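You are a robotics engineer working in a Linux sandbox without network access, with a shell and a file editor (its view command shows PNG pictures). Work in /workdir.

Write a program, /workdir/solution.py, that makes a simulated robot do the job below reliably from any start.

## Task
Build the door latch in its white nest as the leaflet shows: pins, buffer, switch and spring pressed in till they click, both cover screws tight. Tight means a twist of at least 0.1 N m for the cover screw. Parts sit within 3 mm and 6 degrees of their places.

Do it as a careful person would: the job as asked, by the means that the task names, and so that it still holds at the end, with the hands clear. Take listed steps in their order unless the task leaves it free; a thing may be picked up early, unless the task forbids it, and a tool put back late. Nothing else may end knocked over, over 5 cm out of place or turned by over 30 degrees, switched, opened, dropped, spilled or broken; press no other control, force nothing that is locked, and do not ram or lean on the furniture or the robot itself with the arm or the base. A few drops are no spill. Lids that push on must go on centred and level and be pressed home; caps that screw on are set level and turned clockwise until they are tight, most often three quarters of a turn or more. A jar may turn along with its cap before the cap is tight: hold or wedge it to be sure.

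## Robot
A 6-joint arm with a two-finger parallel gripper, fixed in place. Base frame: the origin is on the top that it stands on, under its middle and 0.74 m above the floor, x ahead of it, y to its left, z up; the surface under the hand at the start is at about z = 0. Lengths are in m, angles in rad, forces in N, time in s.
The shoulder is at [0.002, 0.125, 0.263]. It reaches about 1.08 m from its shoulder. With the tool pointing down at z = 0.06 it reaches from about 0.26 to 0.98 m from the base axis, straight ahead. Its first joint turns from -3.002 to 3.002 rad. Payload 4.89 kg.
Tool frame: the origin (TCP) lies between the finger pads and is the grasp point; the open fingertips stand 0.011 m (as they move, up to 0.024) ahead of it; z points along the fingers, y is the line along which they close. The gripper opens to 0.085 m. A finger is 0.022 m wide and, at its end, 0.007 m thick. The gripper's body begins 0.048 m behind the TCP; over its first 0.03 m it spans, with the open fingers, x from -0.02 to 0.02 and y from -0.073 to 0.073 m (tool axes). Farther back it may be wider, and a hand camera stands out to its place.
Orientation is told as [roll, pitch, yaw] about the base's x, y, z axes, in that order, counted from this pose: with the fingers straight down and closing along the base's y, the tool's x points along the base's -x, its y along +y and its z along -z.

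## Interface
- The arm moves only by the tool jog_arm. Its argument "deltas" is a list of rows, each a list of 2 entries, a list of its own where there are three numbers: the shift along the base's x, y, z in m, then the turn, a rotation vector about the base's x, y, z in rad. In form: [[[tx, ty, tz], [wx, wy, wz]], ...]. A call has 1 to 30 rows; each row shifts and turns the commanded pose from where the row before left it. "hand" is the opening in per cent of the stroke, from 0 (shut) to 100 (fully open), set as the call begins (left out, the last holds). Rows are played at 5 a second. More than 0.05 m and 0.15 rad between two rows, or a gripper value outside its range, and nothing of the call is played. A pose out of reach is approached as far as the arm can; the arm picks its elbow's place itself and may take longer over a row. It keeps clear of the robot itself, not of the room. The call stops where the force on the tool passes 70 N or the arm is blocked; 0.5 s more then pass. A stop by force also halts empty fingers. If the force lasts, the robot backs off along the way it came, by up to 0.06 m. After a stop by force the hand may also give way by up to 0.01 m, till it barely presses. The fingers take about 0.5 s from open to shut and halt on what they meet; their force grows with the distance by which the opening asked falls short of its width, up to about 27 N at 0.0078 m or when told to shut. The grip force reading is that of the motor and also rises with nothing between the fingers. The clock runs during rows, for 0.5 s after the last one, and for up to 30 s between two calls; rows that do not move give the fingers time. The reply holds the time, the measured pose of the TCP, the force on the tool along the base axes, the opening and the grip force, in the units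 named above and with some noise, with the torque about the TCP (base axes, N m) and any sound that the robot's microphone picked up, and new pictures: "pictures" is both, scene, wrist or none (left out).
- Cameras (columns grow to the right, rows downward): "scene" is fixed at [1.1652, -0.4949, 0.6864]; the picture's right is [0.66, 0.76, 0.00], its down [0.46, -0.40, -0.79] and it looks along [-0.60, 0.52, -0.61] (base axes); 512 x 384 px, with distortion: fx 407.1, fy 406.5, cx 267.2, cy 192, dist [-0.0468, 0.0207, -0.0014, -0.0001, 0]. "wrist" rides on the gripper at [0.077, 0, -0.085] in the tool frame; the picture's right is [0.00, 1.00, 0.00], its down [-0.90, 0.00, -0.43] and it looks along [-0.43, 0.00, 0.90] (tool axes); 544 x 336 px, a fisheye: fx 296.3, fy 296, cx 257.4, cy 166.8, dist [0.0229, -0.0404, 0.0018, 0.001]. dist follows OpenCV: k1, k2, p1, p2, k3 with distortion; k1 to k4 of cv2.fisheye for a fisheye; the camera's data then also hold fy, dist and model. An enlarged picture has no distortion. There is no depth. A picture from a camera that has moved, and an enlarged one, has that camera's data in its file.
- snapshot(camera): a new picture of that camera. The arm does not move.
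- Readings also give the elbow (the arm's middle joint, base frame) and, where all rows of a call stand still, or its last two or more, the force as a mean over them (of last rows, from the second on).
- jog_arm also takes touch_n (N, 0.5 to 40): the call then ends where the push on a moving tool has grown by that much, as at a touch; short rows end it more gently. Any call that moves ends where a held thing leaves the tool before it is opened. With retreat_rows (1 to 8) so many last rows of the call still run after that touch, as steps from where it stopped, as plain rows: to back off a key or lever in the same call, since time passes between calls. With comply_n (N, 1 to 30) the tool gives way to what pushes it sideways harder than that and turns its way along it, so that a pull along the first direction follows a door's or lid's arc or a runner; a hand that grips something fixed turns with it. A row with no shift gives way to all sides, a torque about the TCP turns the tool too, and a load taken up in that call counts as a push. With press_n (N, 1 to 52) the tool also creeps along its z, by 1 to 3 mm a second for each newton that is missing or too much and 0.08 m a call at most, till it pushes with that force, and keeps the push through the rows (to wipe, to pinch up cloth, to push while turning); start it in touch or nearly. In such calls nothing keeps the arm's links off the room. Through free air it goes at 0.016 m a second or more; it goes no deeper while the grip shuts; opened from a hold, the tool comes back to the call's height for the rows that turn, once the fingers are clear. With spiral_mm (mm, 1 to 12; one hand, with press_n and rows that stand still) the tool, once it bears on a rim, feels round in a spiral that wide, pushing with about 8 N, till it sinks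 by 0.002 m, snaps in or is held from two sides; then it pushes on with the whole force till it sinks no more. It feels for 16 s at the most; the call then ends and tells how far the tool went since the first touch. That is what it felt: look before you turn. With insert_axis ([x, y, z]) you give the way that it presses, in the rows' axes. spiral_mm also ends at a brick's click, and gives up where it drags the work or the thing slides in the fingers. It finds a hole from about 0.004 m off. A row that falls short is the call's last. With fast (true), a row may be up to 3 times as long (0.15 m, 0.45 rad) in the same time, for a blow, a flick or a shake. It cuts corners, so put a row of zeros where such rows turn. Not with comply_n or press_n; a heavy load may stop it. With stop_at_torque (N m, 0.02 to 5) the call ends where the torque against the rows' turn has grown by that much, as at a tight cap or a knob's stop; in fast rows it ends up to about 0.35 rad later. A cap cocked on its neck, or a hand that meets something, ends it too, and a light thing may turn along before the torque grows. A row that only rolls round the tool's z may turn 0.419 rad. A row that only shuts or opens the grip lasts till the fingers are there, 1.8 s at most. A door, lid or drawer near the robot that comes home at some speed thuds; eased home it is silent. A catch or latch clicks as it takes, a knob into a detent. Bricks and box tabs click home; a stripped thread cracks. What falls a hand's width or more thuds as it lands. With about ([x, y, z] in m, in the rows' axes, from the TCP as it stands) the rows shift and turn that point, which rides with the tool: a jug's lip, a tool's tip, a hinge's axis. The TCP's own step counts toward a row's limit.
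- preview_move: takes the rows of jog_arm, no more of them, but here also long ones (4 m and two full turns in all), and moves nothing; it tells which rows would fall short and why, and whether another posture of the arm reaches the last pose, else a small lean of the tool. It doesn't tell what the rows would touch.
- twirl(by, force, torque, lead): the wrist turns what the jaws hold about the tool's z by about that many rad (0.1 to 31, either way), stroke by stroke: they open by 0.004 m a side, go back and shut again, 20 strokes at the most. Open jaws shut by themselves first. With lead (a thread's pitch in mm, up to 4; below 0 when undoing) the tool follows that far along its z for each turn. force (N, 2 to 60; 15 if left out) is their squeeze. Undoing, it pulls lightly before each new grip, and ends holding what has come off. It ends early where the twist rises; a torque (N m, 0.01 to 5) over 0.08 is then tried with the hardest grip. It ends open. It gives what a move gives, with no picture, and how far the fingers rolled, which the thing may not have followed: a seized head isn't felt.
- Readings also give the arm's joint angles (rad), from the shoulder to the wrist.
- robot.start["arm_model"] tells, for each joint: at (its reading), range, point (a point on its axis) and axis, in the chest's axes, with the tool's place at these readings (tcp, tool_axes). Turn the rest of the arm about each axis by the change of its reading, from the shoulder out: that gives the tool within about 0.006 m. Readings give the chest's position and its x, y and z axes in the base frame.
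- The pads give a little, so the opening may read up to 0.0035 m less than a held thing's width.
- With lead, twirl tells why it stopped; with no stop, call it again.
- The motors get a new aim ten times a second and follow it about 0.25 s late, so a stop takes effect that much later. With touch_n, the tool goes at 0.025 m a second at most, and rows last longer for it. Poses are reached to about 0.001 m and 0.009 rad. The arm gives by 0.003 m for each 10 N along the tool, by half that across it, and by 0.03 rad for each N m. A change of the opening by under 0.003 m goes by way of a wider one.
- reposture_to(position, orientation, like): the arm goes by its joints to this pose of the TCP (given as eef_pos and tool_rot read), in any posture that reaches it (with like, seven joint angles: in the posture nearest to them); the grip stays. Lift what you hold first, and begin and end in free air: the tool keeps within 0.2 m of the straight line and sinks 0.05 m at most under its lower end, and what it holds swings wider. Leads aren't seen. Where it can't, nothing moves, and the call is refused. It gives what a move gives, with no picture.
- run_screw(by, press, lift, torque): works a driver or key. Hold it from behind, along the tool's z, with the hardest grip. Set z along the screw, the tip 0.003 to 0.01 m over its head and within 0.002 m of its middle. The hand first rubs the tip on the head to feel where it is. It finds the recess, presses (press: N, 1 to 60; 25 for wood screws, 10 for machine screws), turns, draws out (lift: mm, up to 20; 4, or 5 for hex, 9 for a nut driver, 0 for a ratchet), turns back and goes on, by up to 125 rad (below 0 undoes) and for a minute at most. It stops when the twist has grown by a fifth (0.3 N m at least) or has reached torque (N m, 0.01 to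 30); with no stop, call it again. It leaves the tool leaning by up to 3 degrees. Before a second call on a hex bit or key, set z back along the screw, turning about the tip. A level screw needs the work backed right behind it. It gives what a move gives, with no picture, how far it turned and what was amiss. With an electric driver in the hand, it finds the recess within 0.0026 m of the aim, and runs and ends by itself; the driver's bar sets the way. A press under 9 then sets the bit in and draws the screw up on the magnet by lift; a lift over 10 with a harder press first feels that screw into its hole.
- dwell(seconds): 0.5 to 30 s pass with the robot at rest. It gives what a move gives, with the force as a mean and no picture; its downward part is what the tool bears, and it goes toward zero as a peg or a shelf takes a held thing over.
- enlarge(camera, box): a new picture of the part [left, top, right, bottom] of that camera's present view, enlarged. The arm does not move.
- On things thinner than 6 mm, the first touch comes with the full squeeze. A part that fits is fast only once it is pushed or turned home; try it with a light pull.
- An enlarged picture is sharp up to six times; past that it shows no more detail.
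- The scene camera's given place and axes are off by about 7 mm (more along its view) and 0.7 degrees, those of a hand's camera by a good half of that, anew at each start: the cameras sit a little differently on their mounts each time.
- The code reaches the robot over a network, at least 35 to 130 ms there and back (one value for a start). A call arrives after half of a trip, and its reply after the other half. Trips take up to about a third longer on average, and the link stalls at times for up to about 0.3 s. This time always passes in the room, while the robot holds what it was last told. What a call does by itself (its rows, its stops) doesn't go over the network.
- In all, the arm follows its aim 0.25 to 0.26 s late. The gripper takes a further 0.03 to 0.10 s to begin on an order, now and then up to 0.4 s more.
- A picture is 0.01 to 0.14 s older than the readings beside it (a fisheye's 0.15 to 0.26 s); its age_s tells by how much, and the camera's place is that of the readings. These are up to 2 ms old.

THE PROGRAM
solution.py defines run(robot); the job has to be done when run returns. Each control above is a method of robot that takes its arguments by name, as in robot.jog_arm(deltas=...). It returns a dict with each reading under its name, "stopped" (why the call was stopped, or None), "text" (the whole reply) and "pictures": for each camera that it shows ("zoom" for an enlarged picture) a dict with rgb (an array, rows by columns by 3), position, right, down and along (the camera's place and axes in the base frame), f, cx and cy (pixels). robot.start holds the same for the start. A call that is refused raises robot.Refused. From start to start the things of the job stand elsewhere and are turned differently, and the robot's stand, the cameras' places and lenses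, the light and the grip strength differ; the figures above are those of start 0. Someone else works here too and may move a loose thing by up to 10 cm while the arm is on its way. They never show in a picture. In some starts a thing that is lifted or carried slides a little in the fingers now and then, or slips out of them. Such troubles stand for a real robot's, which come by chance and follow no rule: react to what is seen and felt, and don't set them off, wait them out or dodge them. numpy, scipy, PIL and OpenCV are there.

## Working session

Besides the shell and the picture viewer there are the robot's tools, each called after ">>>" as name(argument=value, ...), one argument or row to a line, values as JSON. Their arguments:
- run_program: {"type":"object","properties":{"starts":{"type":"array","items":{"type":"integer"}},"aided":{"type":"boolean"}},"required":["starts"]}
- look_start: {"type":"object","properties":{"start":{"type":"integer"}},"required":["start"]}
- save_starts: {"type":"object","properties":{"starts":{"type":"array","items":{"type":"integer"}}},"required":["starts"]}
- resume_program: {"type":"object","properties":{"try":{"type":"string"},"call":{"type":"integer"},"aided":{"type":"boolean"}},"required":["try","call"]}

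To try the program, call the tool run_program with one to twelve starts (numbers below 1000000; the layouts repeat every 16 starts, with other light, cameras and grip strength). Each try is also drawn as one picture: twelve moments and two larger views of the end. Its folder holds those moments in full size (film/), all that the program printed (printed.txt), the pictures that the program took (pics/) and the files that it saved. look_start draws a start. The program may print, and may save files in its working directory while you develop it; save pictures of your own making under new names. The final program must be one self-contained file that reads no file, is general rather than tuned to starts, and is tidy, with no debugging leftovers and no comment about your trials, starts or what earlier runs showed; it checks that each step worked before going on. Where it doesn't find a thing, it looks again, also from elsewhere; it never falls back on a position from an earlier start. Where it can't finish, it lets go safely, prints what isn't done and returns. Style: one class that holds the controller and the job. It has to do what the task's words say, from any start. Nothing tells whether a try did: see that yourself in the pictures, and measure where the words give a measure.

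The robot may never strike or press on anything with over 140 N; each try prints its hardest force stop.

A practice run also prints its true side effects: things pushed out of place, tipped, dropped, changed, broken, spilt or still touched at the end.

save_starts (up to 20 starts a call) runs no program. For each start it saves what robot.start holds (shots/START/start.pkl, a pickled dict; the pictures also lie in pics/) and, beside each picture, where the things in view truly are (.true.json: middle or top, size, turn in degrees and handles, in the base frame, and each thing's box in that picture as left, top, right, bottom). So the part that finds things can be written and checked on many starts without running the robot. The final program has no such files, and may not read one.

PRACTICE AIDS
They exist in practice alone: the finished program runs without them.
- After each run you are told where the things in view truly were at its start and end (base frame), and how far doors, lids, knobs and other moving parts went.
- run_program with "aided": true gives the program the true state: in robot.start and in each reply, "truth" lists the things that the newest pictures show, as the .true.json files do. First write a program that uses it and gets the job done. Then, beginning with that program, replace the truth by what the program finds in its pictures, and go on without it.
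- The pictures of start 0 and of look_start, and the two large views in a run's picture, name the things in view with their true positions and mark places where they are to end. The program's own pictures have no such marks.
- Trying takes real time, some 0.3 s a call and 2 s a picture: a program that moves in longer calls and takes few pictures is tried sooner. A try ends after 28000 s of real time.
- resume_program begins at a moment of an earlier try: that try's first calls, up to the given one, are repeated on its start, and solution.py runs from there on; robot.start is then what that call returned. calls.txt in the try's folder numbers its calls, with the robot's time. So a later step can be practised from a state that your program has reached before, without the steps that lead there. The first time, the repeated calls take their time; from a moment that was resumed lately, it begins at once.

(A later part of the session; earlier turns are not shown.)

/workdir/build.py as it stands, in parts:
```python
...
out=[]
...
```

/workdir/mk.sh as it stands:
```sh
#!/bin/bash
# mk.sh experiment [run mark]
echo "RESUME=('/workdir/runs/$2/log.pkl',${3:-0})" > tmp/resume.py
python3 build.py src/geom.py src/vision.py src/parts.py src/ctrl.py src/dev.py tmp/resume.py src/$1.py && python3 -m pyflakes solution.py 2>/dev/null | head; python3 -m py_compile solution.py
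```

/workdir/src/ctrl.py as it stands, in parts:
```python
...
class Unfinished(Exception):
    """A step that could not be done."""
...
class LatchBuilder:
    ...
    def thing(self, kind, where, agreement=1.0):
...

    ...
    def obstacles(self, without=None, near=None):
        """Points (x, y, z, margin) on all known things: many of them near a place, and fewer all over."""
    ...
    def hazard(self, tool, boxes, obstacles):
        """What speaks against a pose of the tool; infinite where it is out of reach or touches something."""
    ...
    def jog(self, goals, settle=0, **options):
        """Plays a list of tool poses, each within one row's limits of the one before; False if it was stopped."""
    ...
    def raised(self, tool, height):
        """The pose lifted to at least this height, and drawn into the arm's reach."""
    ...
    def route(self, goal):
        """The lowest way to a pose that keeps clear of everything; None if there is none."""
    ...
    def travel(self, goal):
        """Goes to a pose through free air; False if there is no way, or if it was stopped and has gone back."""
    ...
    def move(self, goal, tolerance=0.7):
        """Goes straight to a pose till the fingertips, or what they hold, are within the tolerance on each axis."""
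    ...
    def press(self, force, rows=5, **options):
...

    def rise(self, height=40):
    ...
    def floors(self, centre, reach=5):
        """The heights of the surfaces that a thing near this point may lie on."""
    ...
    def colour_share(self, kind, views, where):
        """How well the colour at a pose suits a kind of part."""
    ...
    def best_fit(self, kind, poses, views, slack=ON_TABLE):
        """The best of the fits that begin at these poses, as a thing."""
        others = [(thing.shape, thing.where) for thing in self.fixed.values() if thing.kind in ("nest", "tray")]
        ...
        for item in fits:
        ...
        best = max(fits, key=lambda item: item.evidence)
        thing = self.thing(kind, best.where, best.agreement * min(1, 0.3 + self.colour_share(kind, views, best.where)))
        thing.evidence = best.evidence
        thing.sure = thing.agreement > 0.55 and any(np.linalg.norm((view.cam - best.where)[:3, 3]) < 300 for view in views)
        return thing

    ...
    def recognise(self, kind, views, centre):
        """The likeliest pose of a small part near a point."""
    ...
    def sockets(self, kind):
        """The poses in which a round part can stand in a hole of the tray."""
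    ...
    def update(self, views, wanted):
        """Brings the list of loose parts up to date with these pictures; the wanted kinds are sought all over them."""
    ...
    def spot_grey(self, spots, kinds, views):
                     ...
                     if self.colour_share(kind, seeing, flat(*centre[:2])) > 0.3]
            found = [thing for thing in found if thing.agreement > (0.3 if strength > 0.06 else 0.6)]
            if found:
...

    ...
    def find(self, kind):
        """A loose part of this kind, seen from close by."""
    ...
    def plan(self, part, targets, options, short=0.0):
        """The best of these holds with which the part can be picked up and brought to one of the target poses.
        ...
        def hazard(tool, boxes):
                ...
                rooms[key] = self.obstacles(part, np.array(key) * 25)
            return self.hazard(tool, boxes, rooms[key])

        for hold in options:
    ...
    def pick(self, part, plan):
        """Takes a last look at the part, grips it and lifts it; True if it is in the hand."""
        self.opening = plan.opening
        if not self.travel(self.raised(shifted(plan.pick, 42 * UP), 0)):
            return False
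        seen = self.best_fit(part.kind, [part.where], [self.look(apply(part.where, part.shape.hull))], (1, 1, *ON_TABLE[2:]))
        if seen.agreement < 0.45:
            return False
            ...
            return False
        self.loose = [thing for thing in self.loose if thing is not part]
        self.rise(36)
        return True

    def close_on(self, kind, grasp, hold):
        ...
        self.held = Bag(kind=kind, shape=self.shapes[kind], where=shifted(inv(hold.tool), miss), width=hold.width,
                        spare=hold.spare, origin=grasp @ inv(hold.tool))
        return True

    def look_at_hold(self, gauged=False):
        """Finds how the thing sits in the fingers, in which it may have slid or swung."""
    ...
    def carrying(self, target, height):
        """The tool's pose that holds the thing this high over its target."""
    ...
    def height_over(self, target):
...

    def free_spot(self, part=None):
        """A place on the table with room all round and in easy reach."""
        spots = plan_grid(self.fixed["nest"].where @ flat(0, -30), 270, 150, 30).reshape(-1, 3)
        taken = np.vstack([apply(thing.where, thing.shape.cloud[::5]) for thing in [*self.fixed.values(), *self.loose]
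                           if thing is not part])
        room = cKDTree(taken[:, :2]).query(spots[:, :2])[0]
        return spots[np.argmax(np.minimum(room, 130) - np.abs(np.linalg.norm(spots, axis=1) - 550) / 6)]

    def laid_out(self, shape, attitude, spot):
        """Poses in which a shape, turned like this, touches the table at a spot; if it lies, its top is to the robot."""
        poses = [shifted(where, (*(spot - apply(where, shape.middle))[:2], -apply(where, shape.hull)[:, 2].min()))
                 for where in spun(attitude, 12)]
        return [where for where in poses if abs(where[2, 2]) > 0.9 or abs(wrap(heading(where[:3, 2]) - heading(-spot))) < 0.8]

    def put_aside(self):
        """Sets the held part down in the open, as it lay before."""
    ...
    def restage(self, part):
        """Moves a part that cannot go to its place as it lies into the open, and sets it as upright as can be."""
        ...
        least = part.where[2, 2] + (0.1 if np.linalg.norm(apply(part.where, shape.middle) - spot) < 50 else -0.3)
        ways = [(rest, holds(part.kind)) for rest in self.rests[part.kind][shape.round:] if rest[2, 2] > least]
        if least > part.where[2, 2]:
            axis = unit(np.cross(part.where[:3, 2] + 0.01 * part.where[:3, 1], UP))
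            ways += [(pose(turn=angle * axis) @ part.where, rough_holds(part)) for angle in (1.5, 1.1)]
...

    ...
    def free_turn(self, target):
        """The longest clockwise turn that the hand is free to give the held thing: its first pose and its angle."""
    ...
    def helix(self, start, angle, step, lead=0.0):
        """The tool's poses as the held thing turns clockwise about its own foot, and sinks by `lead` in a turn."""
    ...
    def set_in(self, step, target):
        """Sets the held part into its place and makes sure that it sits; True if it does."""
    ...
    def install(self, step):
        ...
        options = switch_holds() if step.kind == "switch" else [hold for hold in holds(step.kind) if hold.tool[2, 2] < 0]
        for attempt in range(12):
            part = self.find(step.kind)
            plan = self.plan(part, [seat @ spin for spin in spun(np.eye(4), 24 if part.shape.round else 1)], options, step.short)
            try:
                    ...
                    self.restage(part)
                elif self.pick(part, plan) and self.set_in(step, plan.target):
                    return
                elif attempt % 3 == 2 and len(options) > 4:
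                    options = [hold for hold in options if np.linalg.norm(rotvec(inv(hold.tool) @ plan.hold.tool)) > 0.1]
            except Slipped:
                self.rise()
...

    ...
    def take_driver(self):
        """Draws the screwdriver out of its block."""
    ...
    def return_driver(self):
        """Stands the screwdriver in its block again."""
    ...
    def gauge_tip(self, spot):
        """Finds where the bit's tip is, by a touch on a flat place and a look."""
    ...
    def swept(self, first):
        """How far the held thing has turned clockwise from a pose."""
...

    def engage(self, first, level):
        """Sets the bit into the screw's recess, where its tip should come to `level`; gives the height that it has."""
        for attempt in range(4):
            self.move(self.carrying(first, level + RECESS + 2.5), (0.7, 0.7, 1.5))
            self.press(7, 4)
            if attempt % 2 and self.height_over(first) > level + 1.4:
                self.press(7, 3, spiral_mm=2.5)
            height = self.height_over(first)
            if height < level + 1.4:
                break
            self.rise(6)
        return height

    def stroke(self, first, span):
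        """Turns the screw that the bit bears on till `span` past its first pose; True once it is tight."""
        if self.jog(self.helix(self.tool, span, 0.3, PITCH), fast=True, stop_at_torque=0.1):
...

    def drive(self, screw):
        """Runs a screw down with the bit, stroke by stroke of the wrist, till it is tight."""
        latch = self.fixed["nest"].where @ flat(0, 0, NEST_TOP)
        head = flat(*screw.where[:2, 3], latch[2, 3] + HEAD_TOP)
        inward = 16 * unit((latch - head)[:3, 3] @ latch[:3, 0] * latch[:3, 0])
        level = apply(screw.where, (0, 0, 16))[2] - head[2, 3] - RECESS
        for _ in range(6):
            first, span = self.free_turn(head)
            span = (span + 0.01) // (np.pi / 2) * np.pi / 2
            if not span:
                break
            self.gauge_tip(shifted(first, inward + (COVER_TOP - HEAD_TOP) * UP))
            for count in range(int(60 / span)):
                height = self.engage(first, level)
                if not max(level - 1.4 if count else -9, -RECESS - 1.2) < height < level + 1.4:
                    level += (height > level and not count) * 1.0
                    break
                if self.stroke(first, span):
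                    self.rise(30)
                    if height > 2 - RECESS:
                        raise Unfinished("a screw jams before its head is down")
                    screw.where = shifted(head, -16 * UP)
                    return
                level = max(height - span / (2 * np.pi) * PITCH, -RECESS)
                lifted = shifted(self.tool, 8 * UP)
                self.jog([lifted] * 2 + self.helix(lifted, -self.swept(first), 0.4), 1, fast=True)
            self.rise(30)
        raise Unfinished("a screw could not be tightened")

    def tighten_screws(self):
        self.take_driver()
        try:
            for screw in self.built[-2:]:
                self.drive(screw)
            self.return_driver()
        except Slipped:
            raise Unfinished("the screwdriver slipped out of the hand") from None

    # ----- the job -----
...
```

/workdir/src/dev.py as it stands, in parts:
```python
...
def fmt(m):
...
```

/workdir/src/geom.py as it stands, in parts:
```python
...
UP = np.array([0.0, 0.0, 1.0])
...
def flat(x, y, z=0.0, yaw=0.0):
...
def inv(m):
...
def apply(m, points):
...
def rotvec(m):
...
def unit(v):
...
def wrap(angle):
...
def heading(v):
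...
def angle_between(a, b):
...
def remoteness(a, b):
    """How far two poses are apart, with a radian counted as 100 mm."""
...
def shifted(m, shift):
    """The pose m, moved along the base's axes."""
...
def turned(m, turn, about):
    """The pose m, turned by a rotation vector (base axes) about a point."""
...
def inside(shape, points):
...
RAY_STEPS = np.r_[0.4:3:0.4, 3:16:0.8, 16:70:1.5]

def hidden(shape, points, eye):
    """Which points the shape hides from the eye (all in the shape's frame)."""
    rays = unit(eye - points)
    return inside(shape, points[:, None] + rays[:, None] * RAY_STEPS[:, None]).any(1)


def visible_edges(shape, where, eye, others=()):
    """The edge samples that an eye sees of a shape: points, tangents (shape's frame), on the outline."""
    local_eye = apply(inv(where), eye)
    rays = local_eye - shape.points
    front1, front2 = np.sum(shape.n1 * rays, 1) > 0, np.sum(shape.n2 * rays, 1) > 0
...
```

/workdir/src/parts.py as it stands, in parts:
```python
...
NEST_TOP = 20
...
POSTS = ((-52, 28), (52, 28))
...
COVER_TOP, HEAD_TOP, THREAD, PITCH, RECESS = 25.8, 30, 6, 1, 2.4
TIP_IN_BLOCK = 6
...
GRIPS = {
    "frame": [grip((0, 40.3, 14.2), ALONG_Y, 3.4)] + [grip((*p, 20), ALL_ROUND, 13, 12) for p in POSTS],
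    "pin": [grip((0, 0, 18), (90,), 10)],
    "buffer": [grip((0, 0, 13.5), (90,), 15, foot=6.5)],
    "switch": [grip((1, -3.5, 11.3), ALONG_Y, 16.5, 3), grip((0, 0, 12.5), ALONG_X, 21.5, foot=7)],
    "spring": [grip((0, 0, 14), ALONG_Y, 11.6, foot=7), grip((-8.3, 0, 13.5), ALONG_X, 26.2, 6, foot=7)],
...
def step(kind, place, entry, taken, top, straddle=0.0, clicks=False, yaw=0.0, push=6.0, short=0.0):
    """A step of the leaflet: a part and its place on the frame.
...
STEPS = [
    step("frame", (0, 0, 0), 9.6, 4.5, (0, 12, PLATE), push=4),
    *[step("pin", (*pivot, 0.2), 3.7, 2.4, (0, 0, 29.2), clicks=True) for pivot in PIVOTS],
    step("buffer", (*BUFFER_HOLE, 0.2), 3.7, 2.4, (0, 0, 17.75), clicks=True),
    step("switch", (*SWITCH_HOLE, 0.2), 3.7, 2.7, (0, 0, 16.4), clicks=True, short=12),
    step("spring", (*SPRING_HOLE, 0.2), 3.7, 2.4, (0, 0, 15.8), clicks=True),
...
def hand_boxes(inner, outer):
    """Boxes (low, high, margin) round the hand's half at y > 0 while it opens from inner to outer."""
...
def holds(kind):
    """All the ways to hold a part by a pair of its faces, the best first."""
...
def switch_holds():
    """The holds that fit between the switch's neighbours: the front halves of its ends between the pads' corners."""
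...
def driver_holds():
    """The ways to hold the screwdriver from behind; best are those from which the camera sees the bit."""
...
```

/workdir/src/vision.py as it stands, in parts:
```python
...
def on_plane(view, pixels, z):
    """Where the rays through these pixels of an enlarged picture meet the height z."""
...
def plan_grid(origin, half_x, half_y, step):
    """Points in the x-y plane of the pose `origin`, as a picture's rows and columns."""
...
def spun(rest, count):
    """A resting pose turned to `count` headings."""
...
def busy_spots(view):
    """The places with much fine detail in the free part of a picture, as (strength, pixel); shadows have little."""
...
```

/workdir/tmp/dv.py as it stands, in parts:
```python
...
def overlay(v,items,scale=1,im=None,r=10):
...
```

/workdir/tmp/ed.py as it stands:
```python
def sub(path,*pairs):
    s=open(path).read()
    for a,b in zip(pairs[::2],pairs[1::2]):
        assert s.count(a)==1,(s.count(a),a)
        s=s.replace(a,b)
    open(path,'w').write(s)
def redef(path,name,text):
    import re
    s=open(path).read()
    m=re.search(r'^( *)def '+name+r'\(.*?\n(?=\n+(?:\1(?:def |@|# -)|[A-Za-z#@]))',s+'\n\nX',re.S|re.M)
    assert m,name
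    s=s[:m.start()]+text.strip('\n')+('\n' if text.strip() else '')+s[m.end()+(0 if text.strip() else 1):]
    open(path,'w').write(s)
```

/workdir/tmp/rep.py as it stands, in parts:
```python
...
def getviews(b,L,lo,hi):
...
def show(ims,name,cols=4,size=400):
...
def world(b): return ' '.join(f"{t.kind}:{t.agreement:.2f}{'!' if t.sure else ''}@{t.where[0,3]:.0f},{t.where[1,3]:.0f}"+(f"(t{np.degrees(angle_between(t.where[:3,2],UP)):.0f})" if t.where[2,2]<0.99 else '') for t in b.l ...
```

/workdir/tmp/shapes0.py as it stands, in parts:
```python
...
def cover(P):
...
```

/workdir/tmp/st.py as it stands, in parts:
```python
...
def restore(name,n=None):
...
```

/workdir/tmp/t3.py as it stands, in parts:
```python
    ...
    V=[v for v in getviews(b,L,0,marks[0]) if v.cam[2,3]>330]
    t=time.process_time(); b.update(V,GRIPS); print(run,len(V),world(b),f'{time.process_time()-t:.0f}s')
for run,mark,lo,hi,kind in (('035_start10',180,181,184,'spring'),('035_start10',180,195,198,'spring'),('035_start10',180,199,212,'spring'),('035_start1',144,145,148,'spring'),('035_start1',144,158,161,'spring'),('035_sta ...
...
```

```bash
cd /workdir; cat > tmp/t4.py <<'E'
import sys,time; sys.path.insert(0,'tmp')
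from rep import *
b,L=restore('035_start10',345); print(world(b))
V=getviews(b,L,346,349); print([v.n for v in V])
b.update(V,['screw']); print(world(b))
c=np.array([368.5,713,10.])
print(b.floors(c),[w[:3,3] for w in b.sockets('screw')])
for k in ('screw','pin'):
    print(k,b.colour_share(k,V,flat(*c[:2]))); t=b.recognise(k,V,c); print(fmt(t.where),t.agreement,t.evidence)
for v in V: print([(round(float(s),3),on_plane(v,p,12)) for s,p in busy_spots(v)])
ims=[overlay(v,[(b.shapes['screw'],flat(368.5,712.9,2))]) for v in V]
V=getviews(b,L,388,391);ims+=[overlay(v,[(b.shapes['screw'],flat(368.5,712.9,2))]) for v in V]
print(b.colour_share('screw',V,flat(*c[:2])))
show(ims,'tmp/a.png',4,400)
import cProfile,pstats
run='035_start1';L=rl(run); marks=sorted(L['marks']); b,L=restore(run,marks[0]); b.loose=[]
V=[v for v in getviews(b,L,0,marks[0]) if v.cam[2,3]>330]
cProfile.run('b.update(V,GRIPS)','tmp/prof'); pstats.Stats('tmp/prof').sort_stats('cumtime').print_stats(22)
E
python3 tmp/t4.py | cut -c1-200
```

```text
pin:0.50@441,618 screw:0.67@369,713
[347, 349]
pin:0.50@441,618
[ 0. 14.] [array([337.65, 681.52,   2.  ]), array([370.18, 648.99,   2.  ]), array([368.77, 712.63,   2.  ]), array([401.29, 680.1 ,   2.  ]), array([440.89, 719.7 ,   2.  ]), array([399.88, 743.74,  
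screw 0.5974388016262333
368.66 712.85 1.99 /0.00 -0.00 44.22; 0.5850014981516208 16.687516164779666
pin 0.31014002163256754
367.34 715.97 0.00 /-0.00 0.00 2.26; 0.25702963991433264 3.2858833657316966
[(0.039, array([363.85, 718.56,  12.  ]))]
[(0.048, array([365.73, 718.32,  12.  ]))]
0.6130262377218886
Tue Dec 22 15:00:58 2026    tmp/prof

         7163860 function calls in 70.582 seconds

   Ordered by: cumulative time
   List reduced from 250 to 22 due to restriction <22>

   ncalls  tottime  percall  cumtime  percall filename:lineno(function)
        1    0.000    0.000   70.582   70.582 {built-in method builtins.exec}
        1    0.000    0.000   70.582   70.582 <string>:1(<module>)
        1    0.001    0.001   70.582   70.582 /workdir/src/ctrl.py:471(update)
       57    0.008    0.000   42.660    0.748 /workdir/src/ctrl.py:443(recognise)
        1    0.001    0.001   39.099   39.099 /workdir/src/ctrl.py:530(spot_grey)
      282    1.292    0.005   36.238    0.129 /workdir/src/vision.py:221(match)
       73    0.002    0.000   31.301    0.429 /workdir/src/ctrl.py:431(likeliest)
      100    0.008    0.000   31.269    0.313 /workdir/src/ctrl.py:419(best_fit)
    16167    1.302    0.000   30.713    0.002 /workdir/src/geom.py:223(visible_edges)
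      608    0.182    0.000   30.660    0.050 /workdir/src/vision.py:162(fit)
    11305    0.020    0.000   29.094    0.003 /workdir/src/vision.py:174(<genexpr>)
     8265    0.753    0.000   29.074    0.004 /workdir/src/vision.py:130(edge_terms)
    49227   10.366    0.000   27.768    0.001 /workdir/src/geom.py:217(hidden)
        5    0.005    0.001   26.469    5.294 /workdir/src/ctrl.py:518(spot_large)
    10827   25.343    0.002   25.343    0.002 {matchTemplate}
    49272    6.306    0.000   16.204    0.000 /workdir/src/geom.py:209(inside)
    49662    7.123    0.000    9.910    0.000 /workdir/src/geom.py:200(cells_of)
        2    0.004    0.002    4.363    2.182 /workdir/src/ctrl.py:502(spot_coloured)
   294430    2.870    0.000    2.870    0.000 {method 'reduce' of 'numpy.ufunc' objects}
     1031    0.166    0.000    2.261    0.002 /workdir/src/vision.py:261(silhouette)
     8265    1.099    0.000    2.248    0.000 /workdir/src/vision.py:113(find_edges)
```

View /workdir/tmp/a.png

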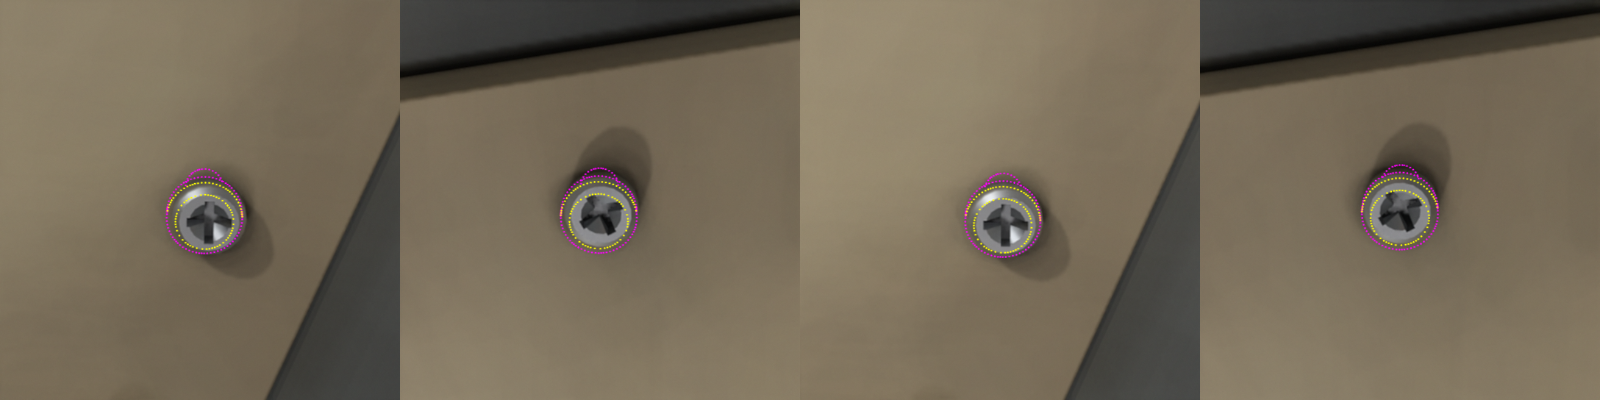

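```bash
cd /workdir; python3 - <<'E'
import sys; sys.path.insert(0,'tmp')
from ed import *
C='src/ctrl.py'
redef('src/geom.py','hidden','''
def hidden(shape, points, eye):
    """Which points the shape hides from the eye (all in the shape's frame)."""
    rays = unit(eye - points)
    along = np.clip(np.sum((shape.middle - points) * rays, 1), 0, RAY_STEPS[-1])
    near = np.linalg.norm(points + along[:, None] * rays - shape.middle, axis=1) < shape.radius
    if near.any():
        near[near] = inside(shape, points[near, None] + rays[near, None] * RAY_STEPS[:, None]).any(1)
    return near
''')
sub(C,'best.agreement * min(1, 0.3 + self.colour_share','best.agreement * min(1, 0.4 + self.colour_share',
'thing.sure = thing.agreement > 0.55 and','thing.sure = thing.agreement > 0.52 and',
'if thing.agreement > (0.3 if strength > 0.06 else 0.6)]','if thing.sure or thing.agreement > (0.3 if strength > 0.06 else 0.6)]',
'''            return self.hazard(tool, boxes, rooms[key])
''','''            return self.hazard(tool, boxes, rooms[key]) + 3 * sum(remoteness(tool, bad) < 30 for bad in self.failures)
''',
'''        self.opening = plan.opening
        if not self.travel(self.raised(shifted(plan.pick, 42 * UP), 0)):
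            return False
''','''        self.opening = plan.opening
        self.failures.append(plan.pick)
        if not self.travel(self.raised(shifted(plan.pick, 42 * UP), 0)):
            return False
''',
'''        self.loose = [thing for thing in self.loose if thing is not part]
        self.rise(36)
''','''        self.failures.pop()
        self.loose = [thing for thing in self.loose if thing is not part]
        self.rise(36)
''',
'''                elif attempt % 3 == 2 and len(options) > 4:
                    options = [hold for hold in options if np.linalg.norm(rotvec(inv(hold.tool) @ plan.hold.tool)) > 0.1]
''','''                elif attempt:
                    self.failures.append(plan.target @ plan.hold.tool)
''',
'''        for attempt in range(12):
            part = self.find(step.kind)
''','''        self.failures = []
        for attempt in range(12):
            part = self.find(step.kind)
''')
redef(C,'free_spot','''
    def free_spot(self, part=None):
        """A place on the table in easy reach, with room all round, and beyond it for a leaning hand."""
        spots = plan_grid(self.fixed["nest"].where @ flat(0, -30), 270, 180, 30).reshape(-1, 3)
        taken = self.obstacles(part)
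        room = cKDTree(taken.fine[:, :2]).query(spots[:, :2])[0]
        beyond = cKDTree(taken.tall[:, :2]).query((spots + 200 * unit(spots))[:, :2])[0]
        return spots[np.argmax(np.minimum(room, 110) + np.minimum(beyond, 170) - np.abs(np.linalg.norm(spots, axis=1) - 480) / 6)]
''')
redef(C,'laid_out','''
    def laid_out(self, shape, attitude, spot):
        """Poses in which a shape, turned like this, touches the table at a spot; if it lies, its foot is to the robot."""
        poses = [shifted(where, (*(spot - apply(where, shape.middle))[:2], -apply(where, shape.hull)[:, 2].min()))
                 for where in spun(attitude, 12)]
        return [where for where in poses if abs(where[2, 2]) > 0.9 or abs(wrap(heading(where[:3, 2]) - heading(spot))) < 0.6]
''')
E
cat > tmp/t5.py <<'E'
import sys,time; sys.path.insert(0,'tmp')
from rep import *
run=sys.argv[1]; kinds=sys.argv[2].split(',')
L=rl(run); marks=sorted(L['marks'])
for kind in kinds:
    i=[s.kind for s in STEPS].index(kind); step=STEPS[i]
    b,L=restore(run,marks[0]); N=b.fixed['nest'].where
    b.built=[b.thing(s.kind,N@flat(0,0,NEST_TOP)@s.seat) for s in STEPS[:i]]
    own=[t for t in b.loose if t.kind==kind][:1]
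    others=[t for t in b.loose if t.kind in [s.kind for s in STEPS[i:]] and not any(t is o for o in own)]
    seat=N@flat(0,0,NEST_TOP)@step.seat
    options = switch_holds() if kind == "switch" else [hold for hold in holds(kind) if hold.tool[2, 2] < 0]
    p0=own[0].where[:3,3] if own else apply(N,(-150,-150,0))
    for r,rest in enumerate(b.rests[kind]):
        yaw=np.random.default_rng(r).uniform(0,6.28)
        part=b.thing(kind,flat(p0[0],p0[1],0,yaw)@rest); b.loose=others+[part]; log=[]; t=time.process_time()
        def pick(p,plan): b._plan=plan; return True
        def set_down(ts):
            w=ts[0]; sh=part.shape
            # topple: follow steepest descent of centre height
            down=-w[2,:3]
            for it in range(400):
                h=lambda d:(( sh.hull-sh.centre)@unit(d)).max()
                c=[unit(down+0.01*np.array(e)) for e in itertools.product((-1,0,1),repeat=3)]
                n=min(c,key=h)
                if h(n)>h(down)-1e-6: break
                down=n
            ax=np.cross(w[:3,:3]@down,-UP); w=turned(w,unit(ax)*angle_between(w[:3,:3]@down,-UP),w[:3,3])
            part.where=shifted(w,(0,0,-apply(w,sh.hull)[:,2].min()))
            log.append(f"[p{np.degrees(angle_between(b._plan.pick[:3,2],-UP)):.0f} w{b._plan.hold.width:.0f} c{b._plan.cost:.0f} t{np.degrees(angle_between(ts[0][:3,2],UP)):.0f}->{np.degrees(angle_between(part.where[:3,2],UP)):.0f}]")
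        b.pick=pick; b.set_down=set_down
        for a in range(6):
            p=b.plan(part,[seat@sp for sp in spun(np.eye(4),24 if part.shape.round else 1)],options,step.short)
            if p: log.append(f'OK c{p.cost:.0f} p{np.degrees(angle_between(p.pick[:3,2],-UP)):.0f} w{p.hold.width:.0f}'); break
            try: b.restage(part)
            except Unfinished as e: log.append('UNF'); break
        print(kind,r,f'tilt {np.degrees(angle_between(rest[:3,2],UP)):.0f}',-rest[2,:3],' '.join(log),f'{time.process_time()-t:.0f}s',flush=True)
E
(timeout 550 python3 tmp/t5.py 035_start9 spring,switch > tmp/o1.txt 2>&1 &) ; timeout 550 python3 tmp/t5.py 035_start9 buffer,pin,screw; cat tmp/o1.txt
```

```text
buffer 0 tilt 0 [-0. -0. -1.] OK c0 p0 w15 0s
buffer 1 tilt 34 [-0.56 -0.   -0.83] OK c3 p34 w15 1s
buffer 2 tilt 90 [-1. -0. -0.] OK c14 p60 w15 1s
buffer 3 tilt 127 [-0.8 -0.   0.6] [p14 w15 c36 t90->90] OK c16 p60 w15 7s
buffer 4 tilt 180 [-0. -0.  1.] [p60 w15 c37 t90->90] OK c16 p60 w15 27s
pin 0 tilt 0 [-0. -0. -1.] OK c-0 p0 w10 0s
pin 1 tilt 98 [-0.99 -0.    0.13] OK c17 p53 w10 1s
pin 2 tilt 180 [-0. -0.  1.] [p0 w14 c2 t180->180] [p60 w14 c15 t94->98] OK c18 p53 w10 52s
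screw 0 tilt 0 [-0. -0. -1.] OK c1 p0 w11 0s
screw 1 tilt 77 [-0.97 -0.   -0.23] OK c11 p57 w11 1s
screw 2 tilt 131 [-0.76 -0.    0.65] [p56 w11 c18 t77->77] OK c12 p57 w11 2s
screw 3 tilt 180 [-0. -0.  1.] [p20 w6 c41 t131->131] [p56 w11 c20 t77->77] OK c12 p57 w11 13s
spring 0 tilt 12 [-0.2  -0.   -0.98] OK c6 p12 w12 1s
spring 1 tilt 22 [-0.11 -0.36 -0.93] OK c5 p22 w12 0s
spring 2 tilt 58 [ 0.84 -0.   -0.54] OK c11 p28 w12 1s
spring 3 tilt 90 [ 1. -0. -0.] [p0 w12 c36 t90->90] [p60 w12 c15 t12->12] OK c3 p12 w12 4s
spring 4 tilt 90 [-1. -0. -0.] OK c19 p30 w12 1s
spring 5 tilt 90 [-0.  1. -0.] [p0 w26 c25 t90->90] [p60 w26 c24 t12->12] OK c3 p12 w12 5s
spring 6 tilt 90 [-0. -1. -0.] [p15 w26 c24 t22->90] [p30 w26 c23 t22->90] [p30 w26 c23 t22->90] [p30 w26 c23 t22->90] [p30 w26 c23 t22->90] [p30 w26 c23 t22->90] 14s
spring 7 tilt 180 [ 0.01 -0.    1.  ] [p0 w12 c22 t180->180] [p60 w12 c35 t90->90] [p60 w12 c8 t12->12] OK c4 p12 w12 29s
switch 0 tilt 0 [-0. -0. -1.] OK c4 p0 w22 0s
switch 1 tilt 21 [ 0.32  0.17 -0.93] OK c5 p21 w22 0s
switch 2 tilt 21 [ 0.35 -0.11 -0.93] OK c6 p21 w22 0s
switch 3 tilt 21 [-0.35 -0.11 -0.93] OK c6 p21 w22 0s
switch 4 tilt 22 [-0.29  0.24 -0.93] OK c5 p22 w22 0s
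switch 5 tilt 39 [-0.12 -0.61 -0.78] [p39 w22 c4 t0->0] OK c4 p0 w22 0s
switch 6 tilt 52 [-0.    0.79 -0.62] [p42 w22 c6 t0->0] OK c4 p0 w22 0s
switch 7 tilt 90 [-1. -0. -0.] [p0 w16 c3 t90->90] [p20 w21 c14 t4->0] OK c4 p0 w22 5s
switch 8 tilt 90 [-0.87  0.49 -0.  ] [p0 w17 c3 t90->90] [p60 w22 c16 t4->0] OK c4 p0 w22 4s
switch 9 tilt 90 [ 1. -0. -0.] [p0 w17 c3 t90->90] [p20 w20 c16 t4->0] OK c4 p0 w22 5s
switch 10 tilt 90 [ 0.87  0.49 -0.  ] [p0 w17 c3 t90->90] [p60 w24 c16 t4->0] OK c4 p0 w22 5s
switch 11 tilt 90 [ 0.71 -0.71 -0.  ] [p0 w17 c3 t90->90] [p20 w22 c15 t4->0] OK c4 p0 w22 4s
switch 12 tilt 90 [-0.61 -0.79 -0.  ] [p0 w18 c3 t90->90] [p60 w24 c18 t4->0] OK c4 p0 w22 4s
switch 13 tilt 90 [-0. -1. -0.] [p30 w22 c15 t0->0] OK c4 p0 w22 1s
switch 14 tilt 121 [-0.    0.86  0.52] [p31 w22 c22 t52->52] OK c7 p52 w22 6s
```

```bash
cd /workdir; python3 - <<'E'
import sys; sys.path.insert(0,'tmp')
from ed import *
C='src/ctrl.py'
sub(C,'''                elif self.pick(part, plan) and self.set_in(step, plan.target):
                    return
                elif attempt:
                    self.failures.append(plan.target @ plan.hold.tool)
''','''                elif self.pick(part, plan):
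                    if self.set_in(step, plan.target):
                        return
                    self.failures.append(plan.target @ plan.hold.tool)
''','''        for attempt in range(12):
            part = self.find''','''        for _ in range(12):
            part = self.find''',
'''        ways = [(rest, holds(part.kind)) for rest in self.rests[part.kind][shape.round:] if rest[2, 2] > least]
''','''        ways = [(rest, holds(part.kind)) for rest in self.rests[part.kind][shape.round:]
                if rest[2, 2] > least and not 0.35 < rest[2, 2] < 0.95]
''',
'''                        spare=hold.spare, origin=grasp @ inv(hold.tool))
''','''                        spare=hold.spare, origin=grasp @ inv(hold.tool), meant=inv(hold.tool))
''')
redef(C,'engage','''
    def engage(self, first, level):
        """Sets the bit into the screw's recess, where its tip should come to `level`; gives the height that it has."""
        for attempt in range(4):
            self.move(self.carrying(first, level + RECESS + 2.5), (0.7, 0.7, 1.5))
            self.press(7, 4)
            if attempt % 2 and self.height_over(first) > level + 1.4:
                self.press(7, 3, spiral_mm=2.5)
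            height = self.height_over(first)
            if height < level + 1.4:
                break
            self.rise(22)
            self.look_at_hold()
        return height
''')
redef(C,'drive','''
    def drive(self, screw):
        """Runs a screw down with the bit, stroke by stroke of the wrist, till it is tight with its head on the cover."""
        latch = self.fixed["nest"].where @ flat(0, 0, NEST_TOP)
        head = flat(*screw.where[:2, 3], latch[2, 3] + HEAD_TOP)
        inward = 16 * unit((latch - head)[:3, 3] @ latch[:3, 0] * latch[:3, 0])
        level = apply(screw.where, (0, 0, 16))[2] - head[2, 3] - RECESS
        for _ in range(7):
            if self.sagging():
                self.return_driver()
                self.take_driver()
            first, span = self.free_turn(head)
            span = (span + 0.01) // (np.pi / 2) * np.pi / 2
            if not span:
                break
            self.gauge_tip(shifted(first, inward + (COVER_TOP - HEAD_TOP) * UP))
            for count in range(int(60 / span)):
                height = self.engage(first, level)
                if not max(level - 1.4 if count else -9, -RECESS - 1.2) < height < level + 1.4:
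                    level += (height > level and not count) * 1.0
                    break
                level = max(height - span / (2 * np.pi) * PITCH, -RECESS)
                tight = self.stroke(first, span)
                if tight and height < 2 - RECESS:
                    screw.where = shifted(head, -16 * UP)
                    self.rise(30)
                    return
                if tight or self.sagging():
                    break
                lifted = shifted(self.tool, 8 * UP)
                self.jog([lifted] * 2 + self.helix(lifted, -self.swept(first), 0.4), 1, fast=True)
            self.rise(30)
        raise Unfinished("a screw could not be tightened")

    def sagging(self):
        """Whether the screwdriver has slid so far in the fingers that it should be gripped anew."""
        return (self.held.where - self.held.meant)[2, 3] > 16
''')
E
./mk.sh x_all; python3 tmp/lint.py; timeout 500 python3 tmp/t5.py 035_start9 spring,buffer | cut -c1-150; python3 - <<'E'
import sys,time; sys.path.insert(0,'tmp')
from rep import *
# driver holds with the new link radii, on all layouts with known furniture
for run in ('034_start0','034_start3','034_start6','034_start12','035_start1','035_start5','035_start9','035_start10'):
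    b,L=restore(run); b.loose=[]; b.held=None; b.fixed['tool'].shape=b.shapes['tool']
    N=b.fixed['nest'].where; b.built=[b.thing(s.kind,N@flat(0,0,NEST_TOP)@s.seat) for s in STEPS]
    rest=b.fixed['tool'].where@flat(0,0,TIP_IN_BLOCK); ob=b.obstacles(b.fixed['tool'],rest[:3,3])
    cost,hold=min(((h.cost+sum(b.hazard(shifted(rest,z*UP)@h.tool,hand_boxes(42,66),ob) for z in (0,72)),h) for h in driver_holds()),key=lambda i:i[0])
    b.held=Bag(kind='driver',shape=b.shapes['driver'],where=inv(hold.tool),width=hold.width,spare=20); b.width=42; b.fixed['tool'].shape=b.shapes['block']
    b.tool=b.raised(shifted(rest@hold.tool,85*UP),0); out=[]
    for p in POSTS:
        first,span=b.free_turn(N@flat(*p,50)); r=b.route(b.carrying(first,30)); out.append((round(span,2),r and len(r))); b.tool=b.carrying(first,30)
    r=b.route(b.raised(b.carrying(rest,85),0))
    print(run,round(cost,1),fmt(hold.tool),out,r and len(r))
E
```

```text
undefined []
self.? set()
unused ['__getattr__']
long [1455, 1565, 1668, 1677, 1834, 1841, 1844, 1864, 1869, 1871, 1877, 1892, 1899, 1902, 1911]
spring 0 tilt 12 [-0.2  -0.   -0.98] OK c6 p12 w12 1s
spring 1 tilt 22 [-0.11 -0.36 -0.93] OK c5 p22 w12 0s
spring 2 tilt 58 [ 0.84 -0.   -0.54] OK c11 p28 w12 1s
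spring 3 tilt 90 [ 1. -0. -0.] [p0 w12 c36 t90->90] [p60 w12 c15 t12->12] OK c3 p12 w12 3s
spring 4 tilt 90 [-1. -0. -0.] OK c19 p30 w12 1s
spring 5 tilt 90 [-0.  1. -0.] [p0 w26 c25 t90->90] [p60 w26 c24 t12->12] OK c3 p12 w12 4s
spring 6 tilt 90 [-0. -1. -0.] [p0 w26 c20 t90->90] [p60 w26 c24 t12->12] OK c3 p12 w12 7s
spring 7 tilt 180 [ 0.01 -0.    1.  ] [p0 w12 c22 t180->180] [p60 w12 c35 t90->90] [p60 w12 c8 t12->12] OK c4 p12 w12 21s
buffer 0 tilt 0 [-0. -0. -1.] OK c0 p0 w15 0s
buffer 1 tilt 34 [-0.56 -0.   -0.83] OK c3 p34 w15 1s
buffer 2 tilt 90 [-1. -0. -0.] OK c14 p60 w15 2s
buffer 3 tilt 127 [-0.8 -0.   0.6] [p14 w15 c36 t90->90] OK c16 p60 w15 5s
buffer 4 tilt 180 [-0. -0.  1.] [p60 w15 c37 t90->90] OK c16 p60 w15 15s
034_start0 5.6 0.01 -0.00 192.07 /-179.56 0.00 12.56; [(np.float64(4.71), 26), (np.float64(4.71), 7)] 26
034_start3 0.1 0.00 0.00 192.07 /180.00 -0.00 0.00; [(np.float64(4.71), 27), (np.float64(4.71), 7)] 27
034_start6 0.1 0.00 0.00 192.07 /180.00 -0.00 0.00; [(np.float64(4.71), 25), (np.float64(4.71), 7)] 25
034_start12 0.1 0.00 0.00 192.07 /180.00 -0.00 0.00; [(np.float64(4.71), 25), (np.float64(4.71), 7)] 25
035_start1 0.0 0.00 0.00 192.07 /0.00 180.00 0.00; [(np.float64(4.71), 22), (np.float64(4.71), 7)] 22
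035_start5 0.1 0.00 0.00 192.07 /180.00 -0.00 0.00; [(np.float64(4.71), 19), (np.float64(4.71), 7)] 21
035_start9 0.1 0.00 0.00 192.07 /180.00 -0.00 0.00; [(np.float64(4.71), 25), (np.float64(4.71), 7)] 25
035_start10 0.6 0.00 0.00 192.07 /0.00 180.00 0.00; [(np.float64(4.71), 28), (np.float64(4.71), 7)] 28
```

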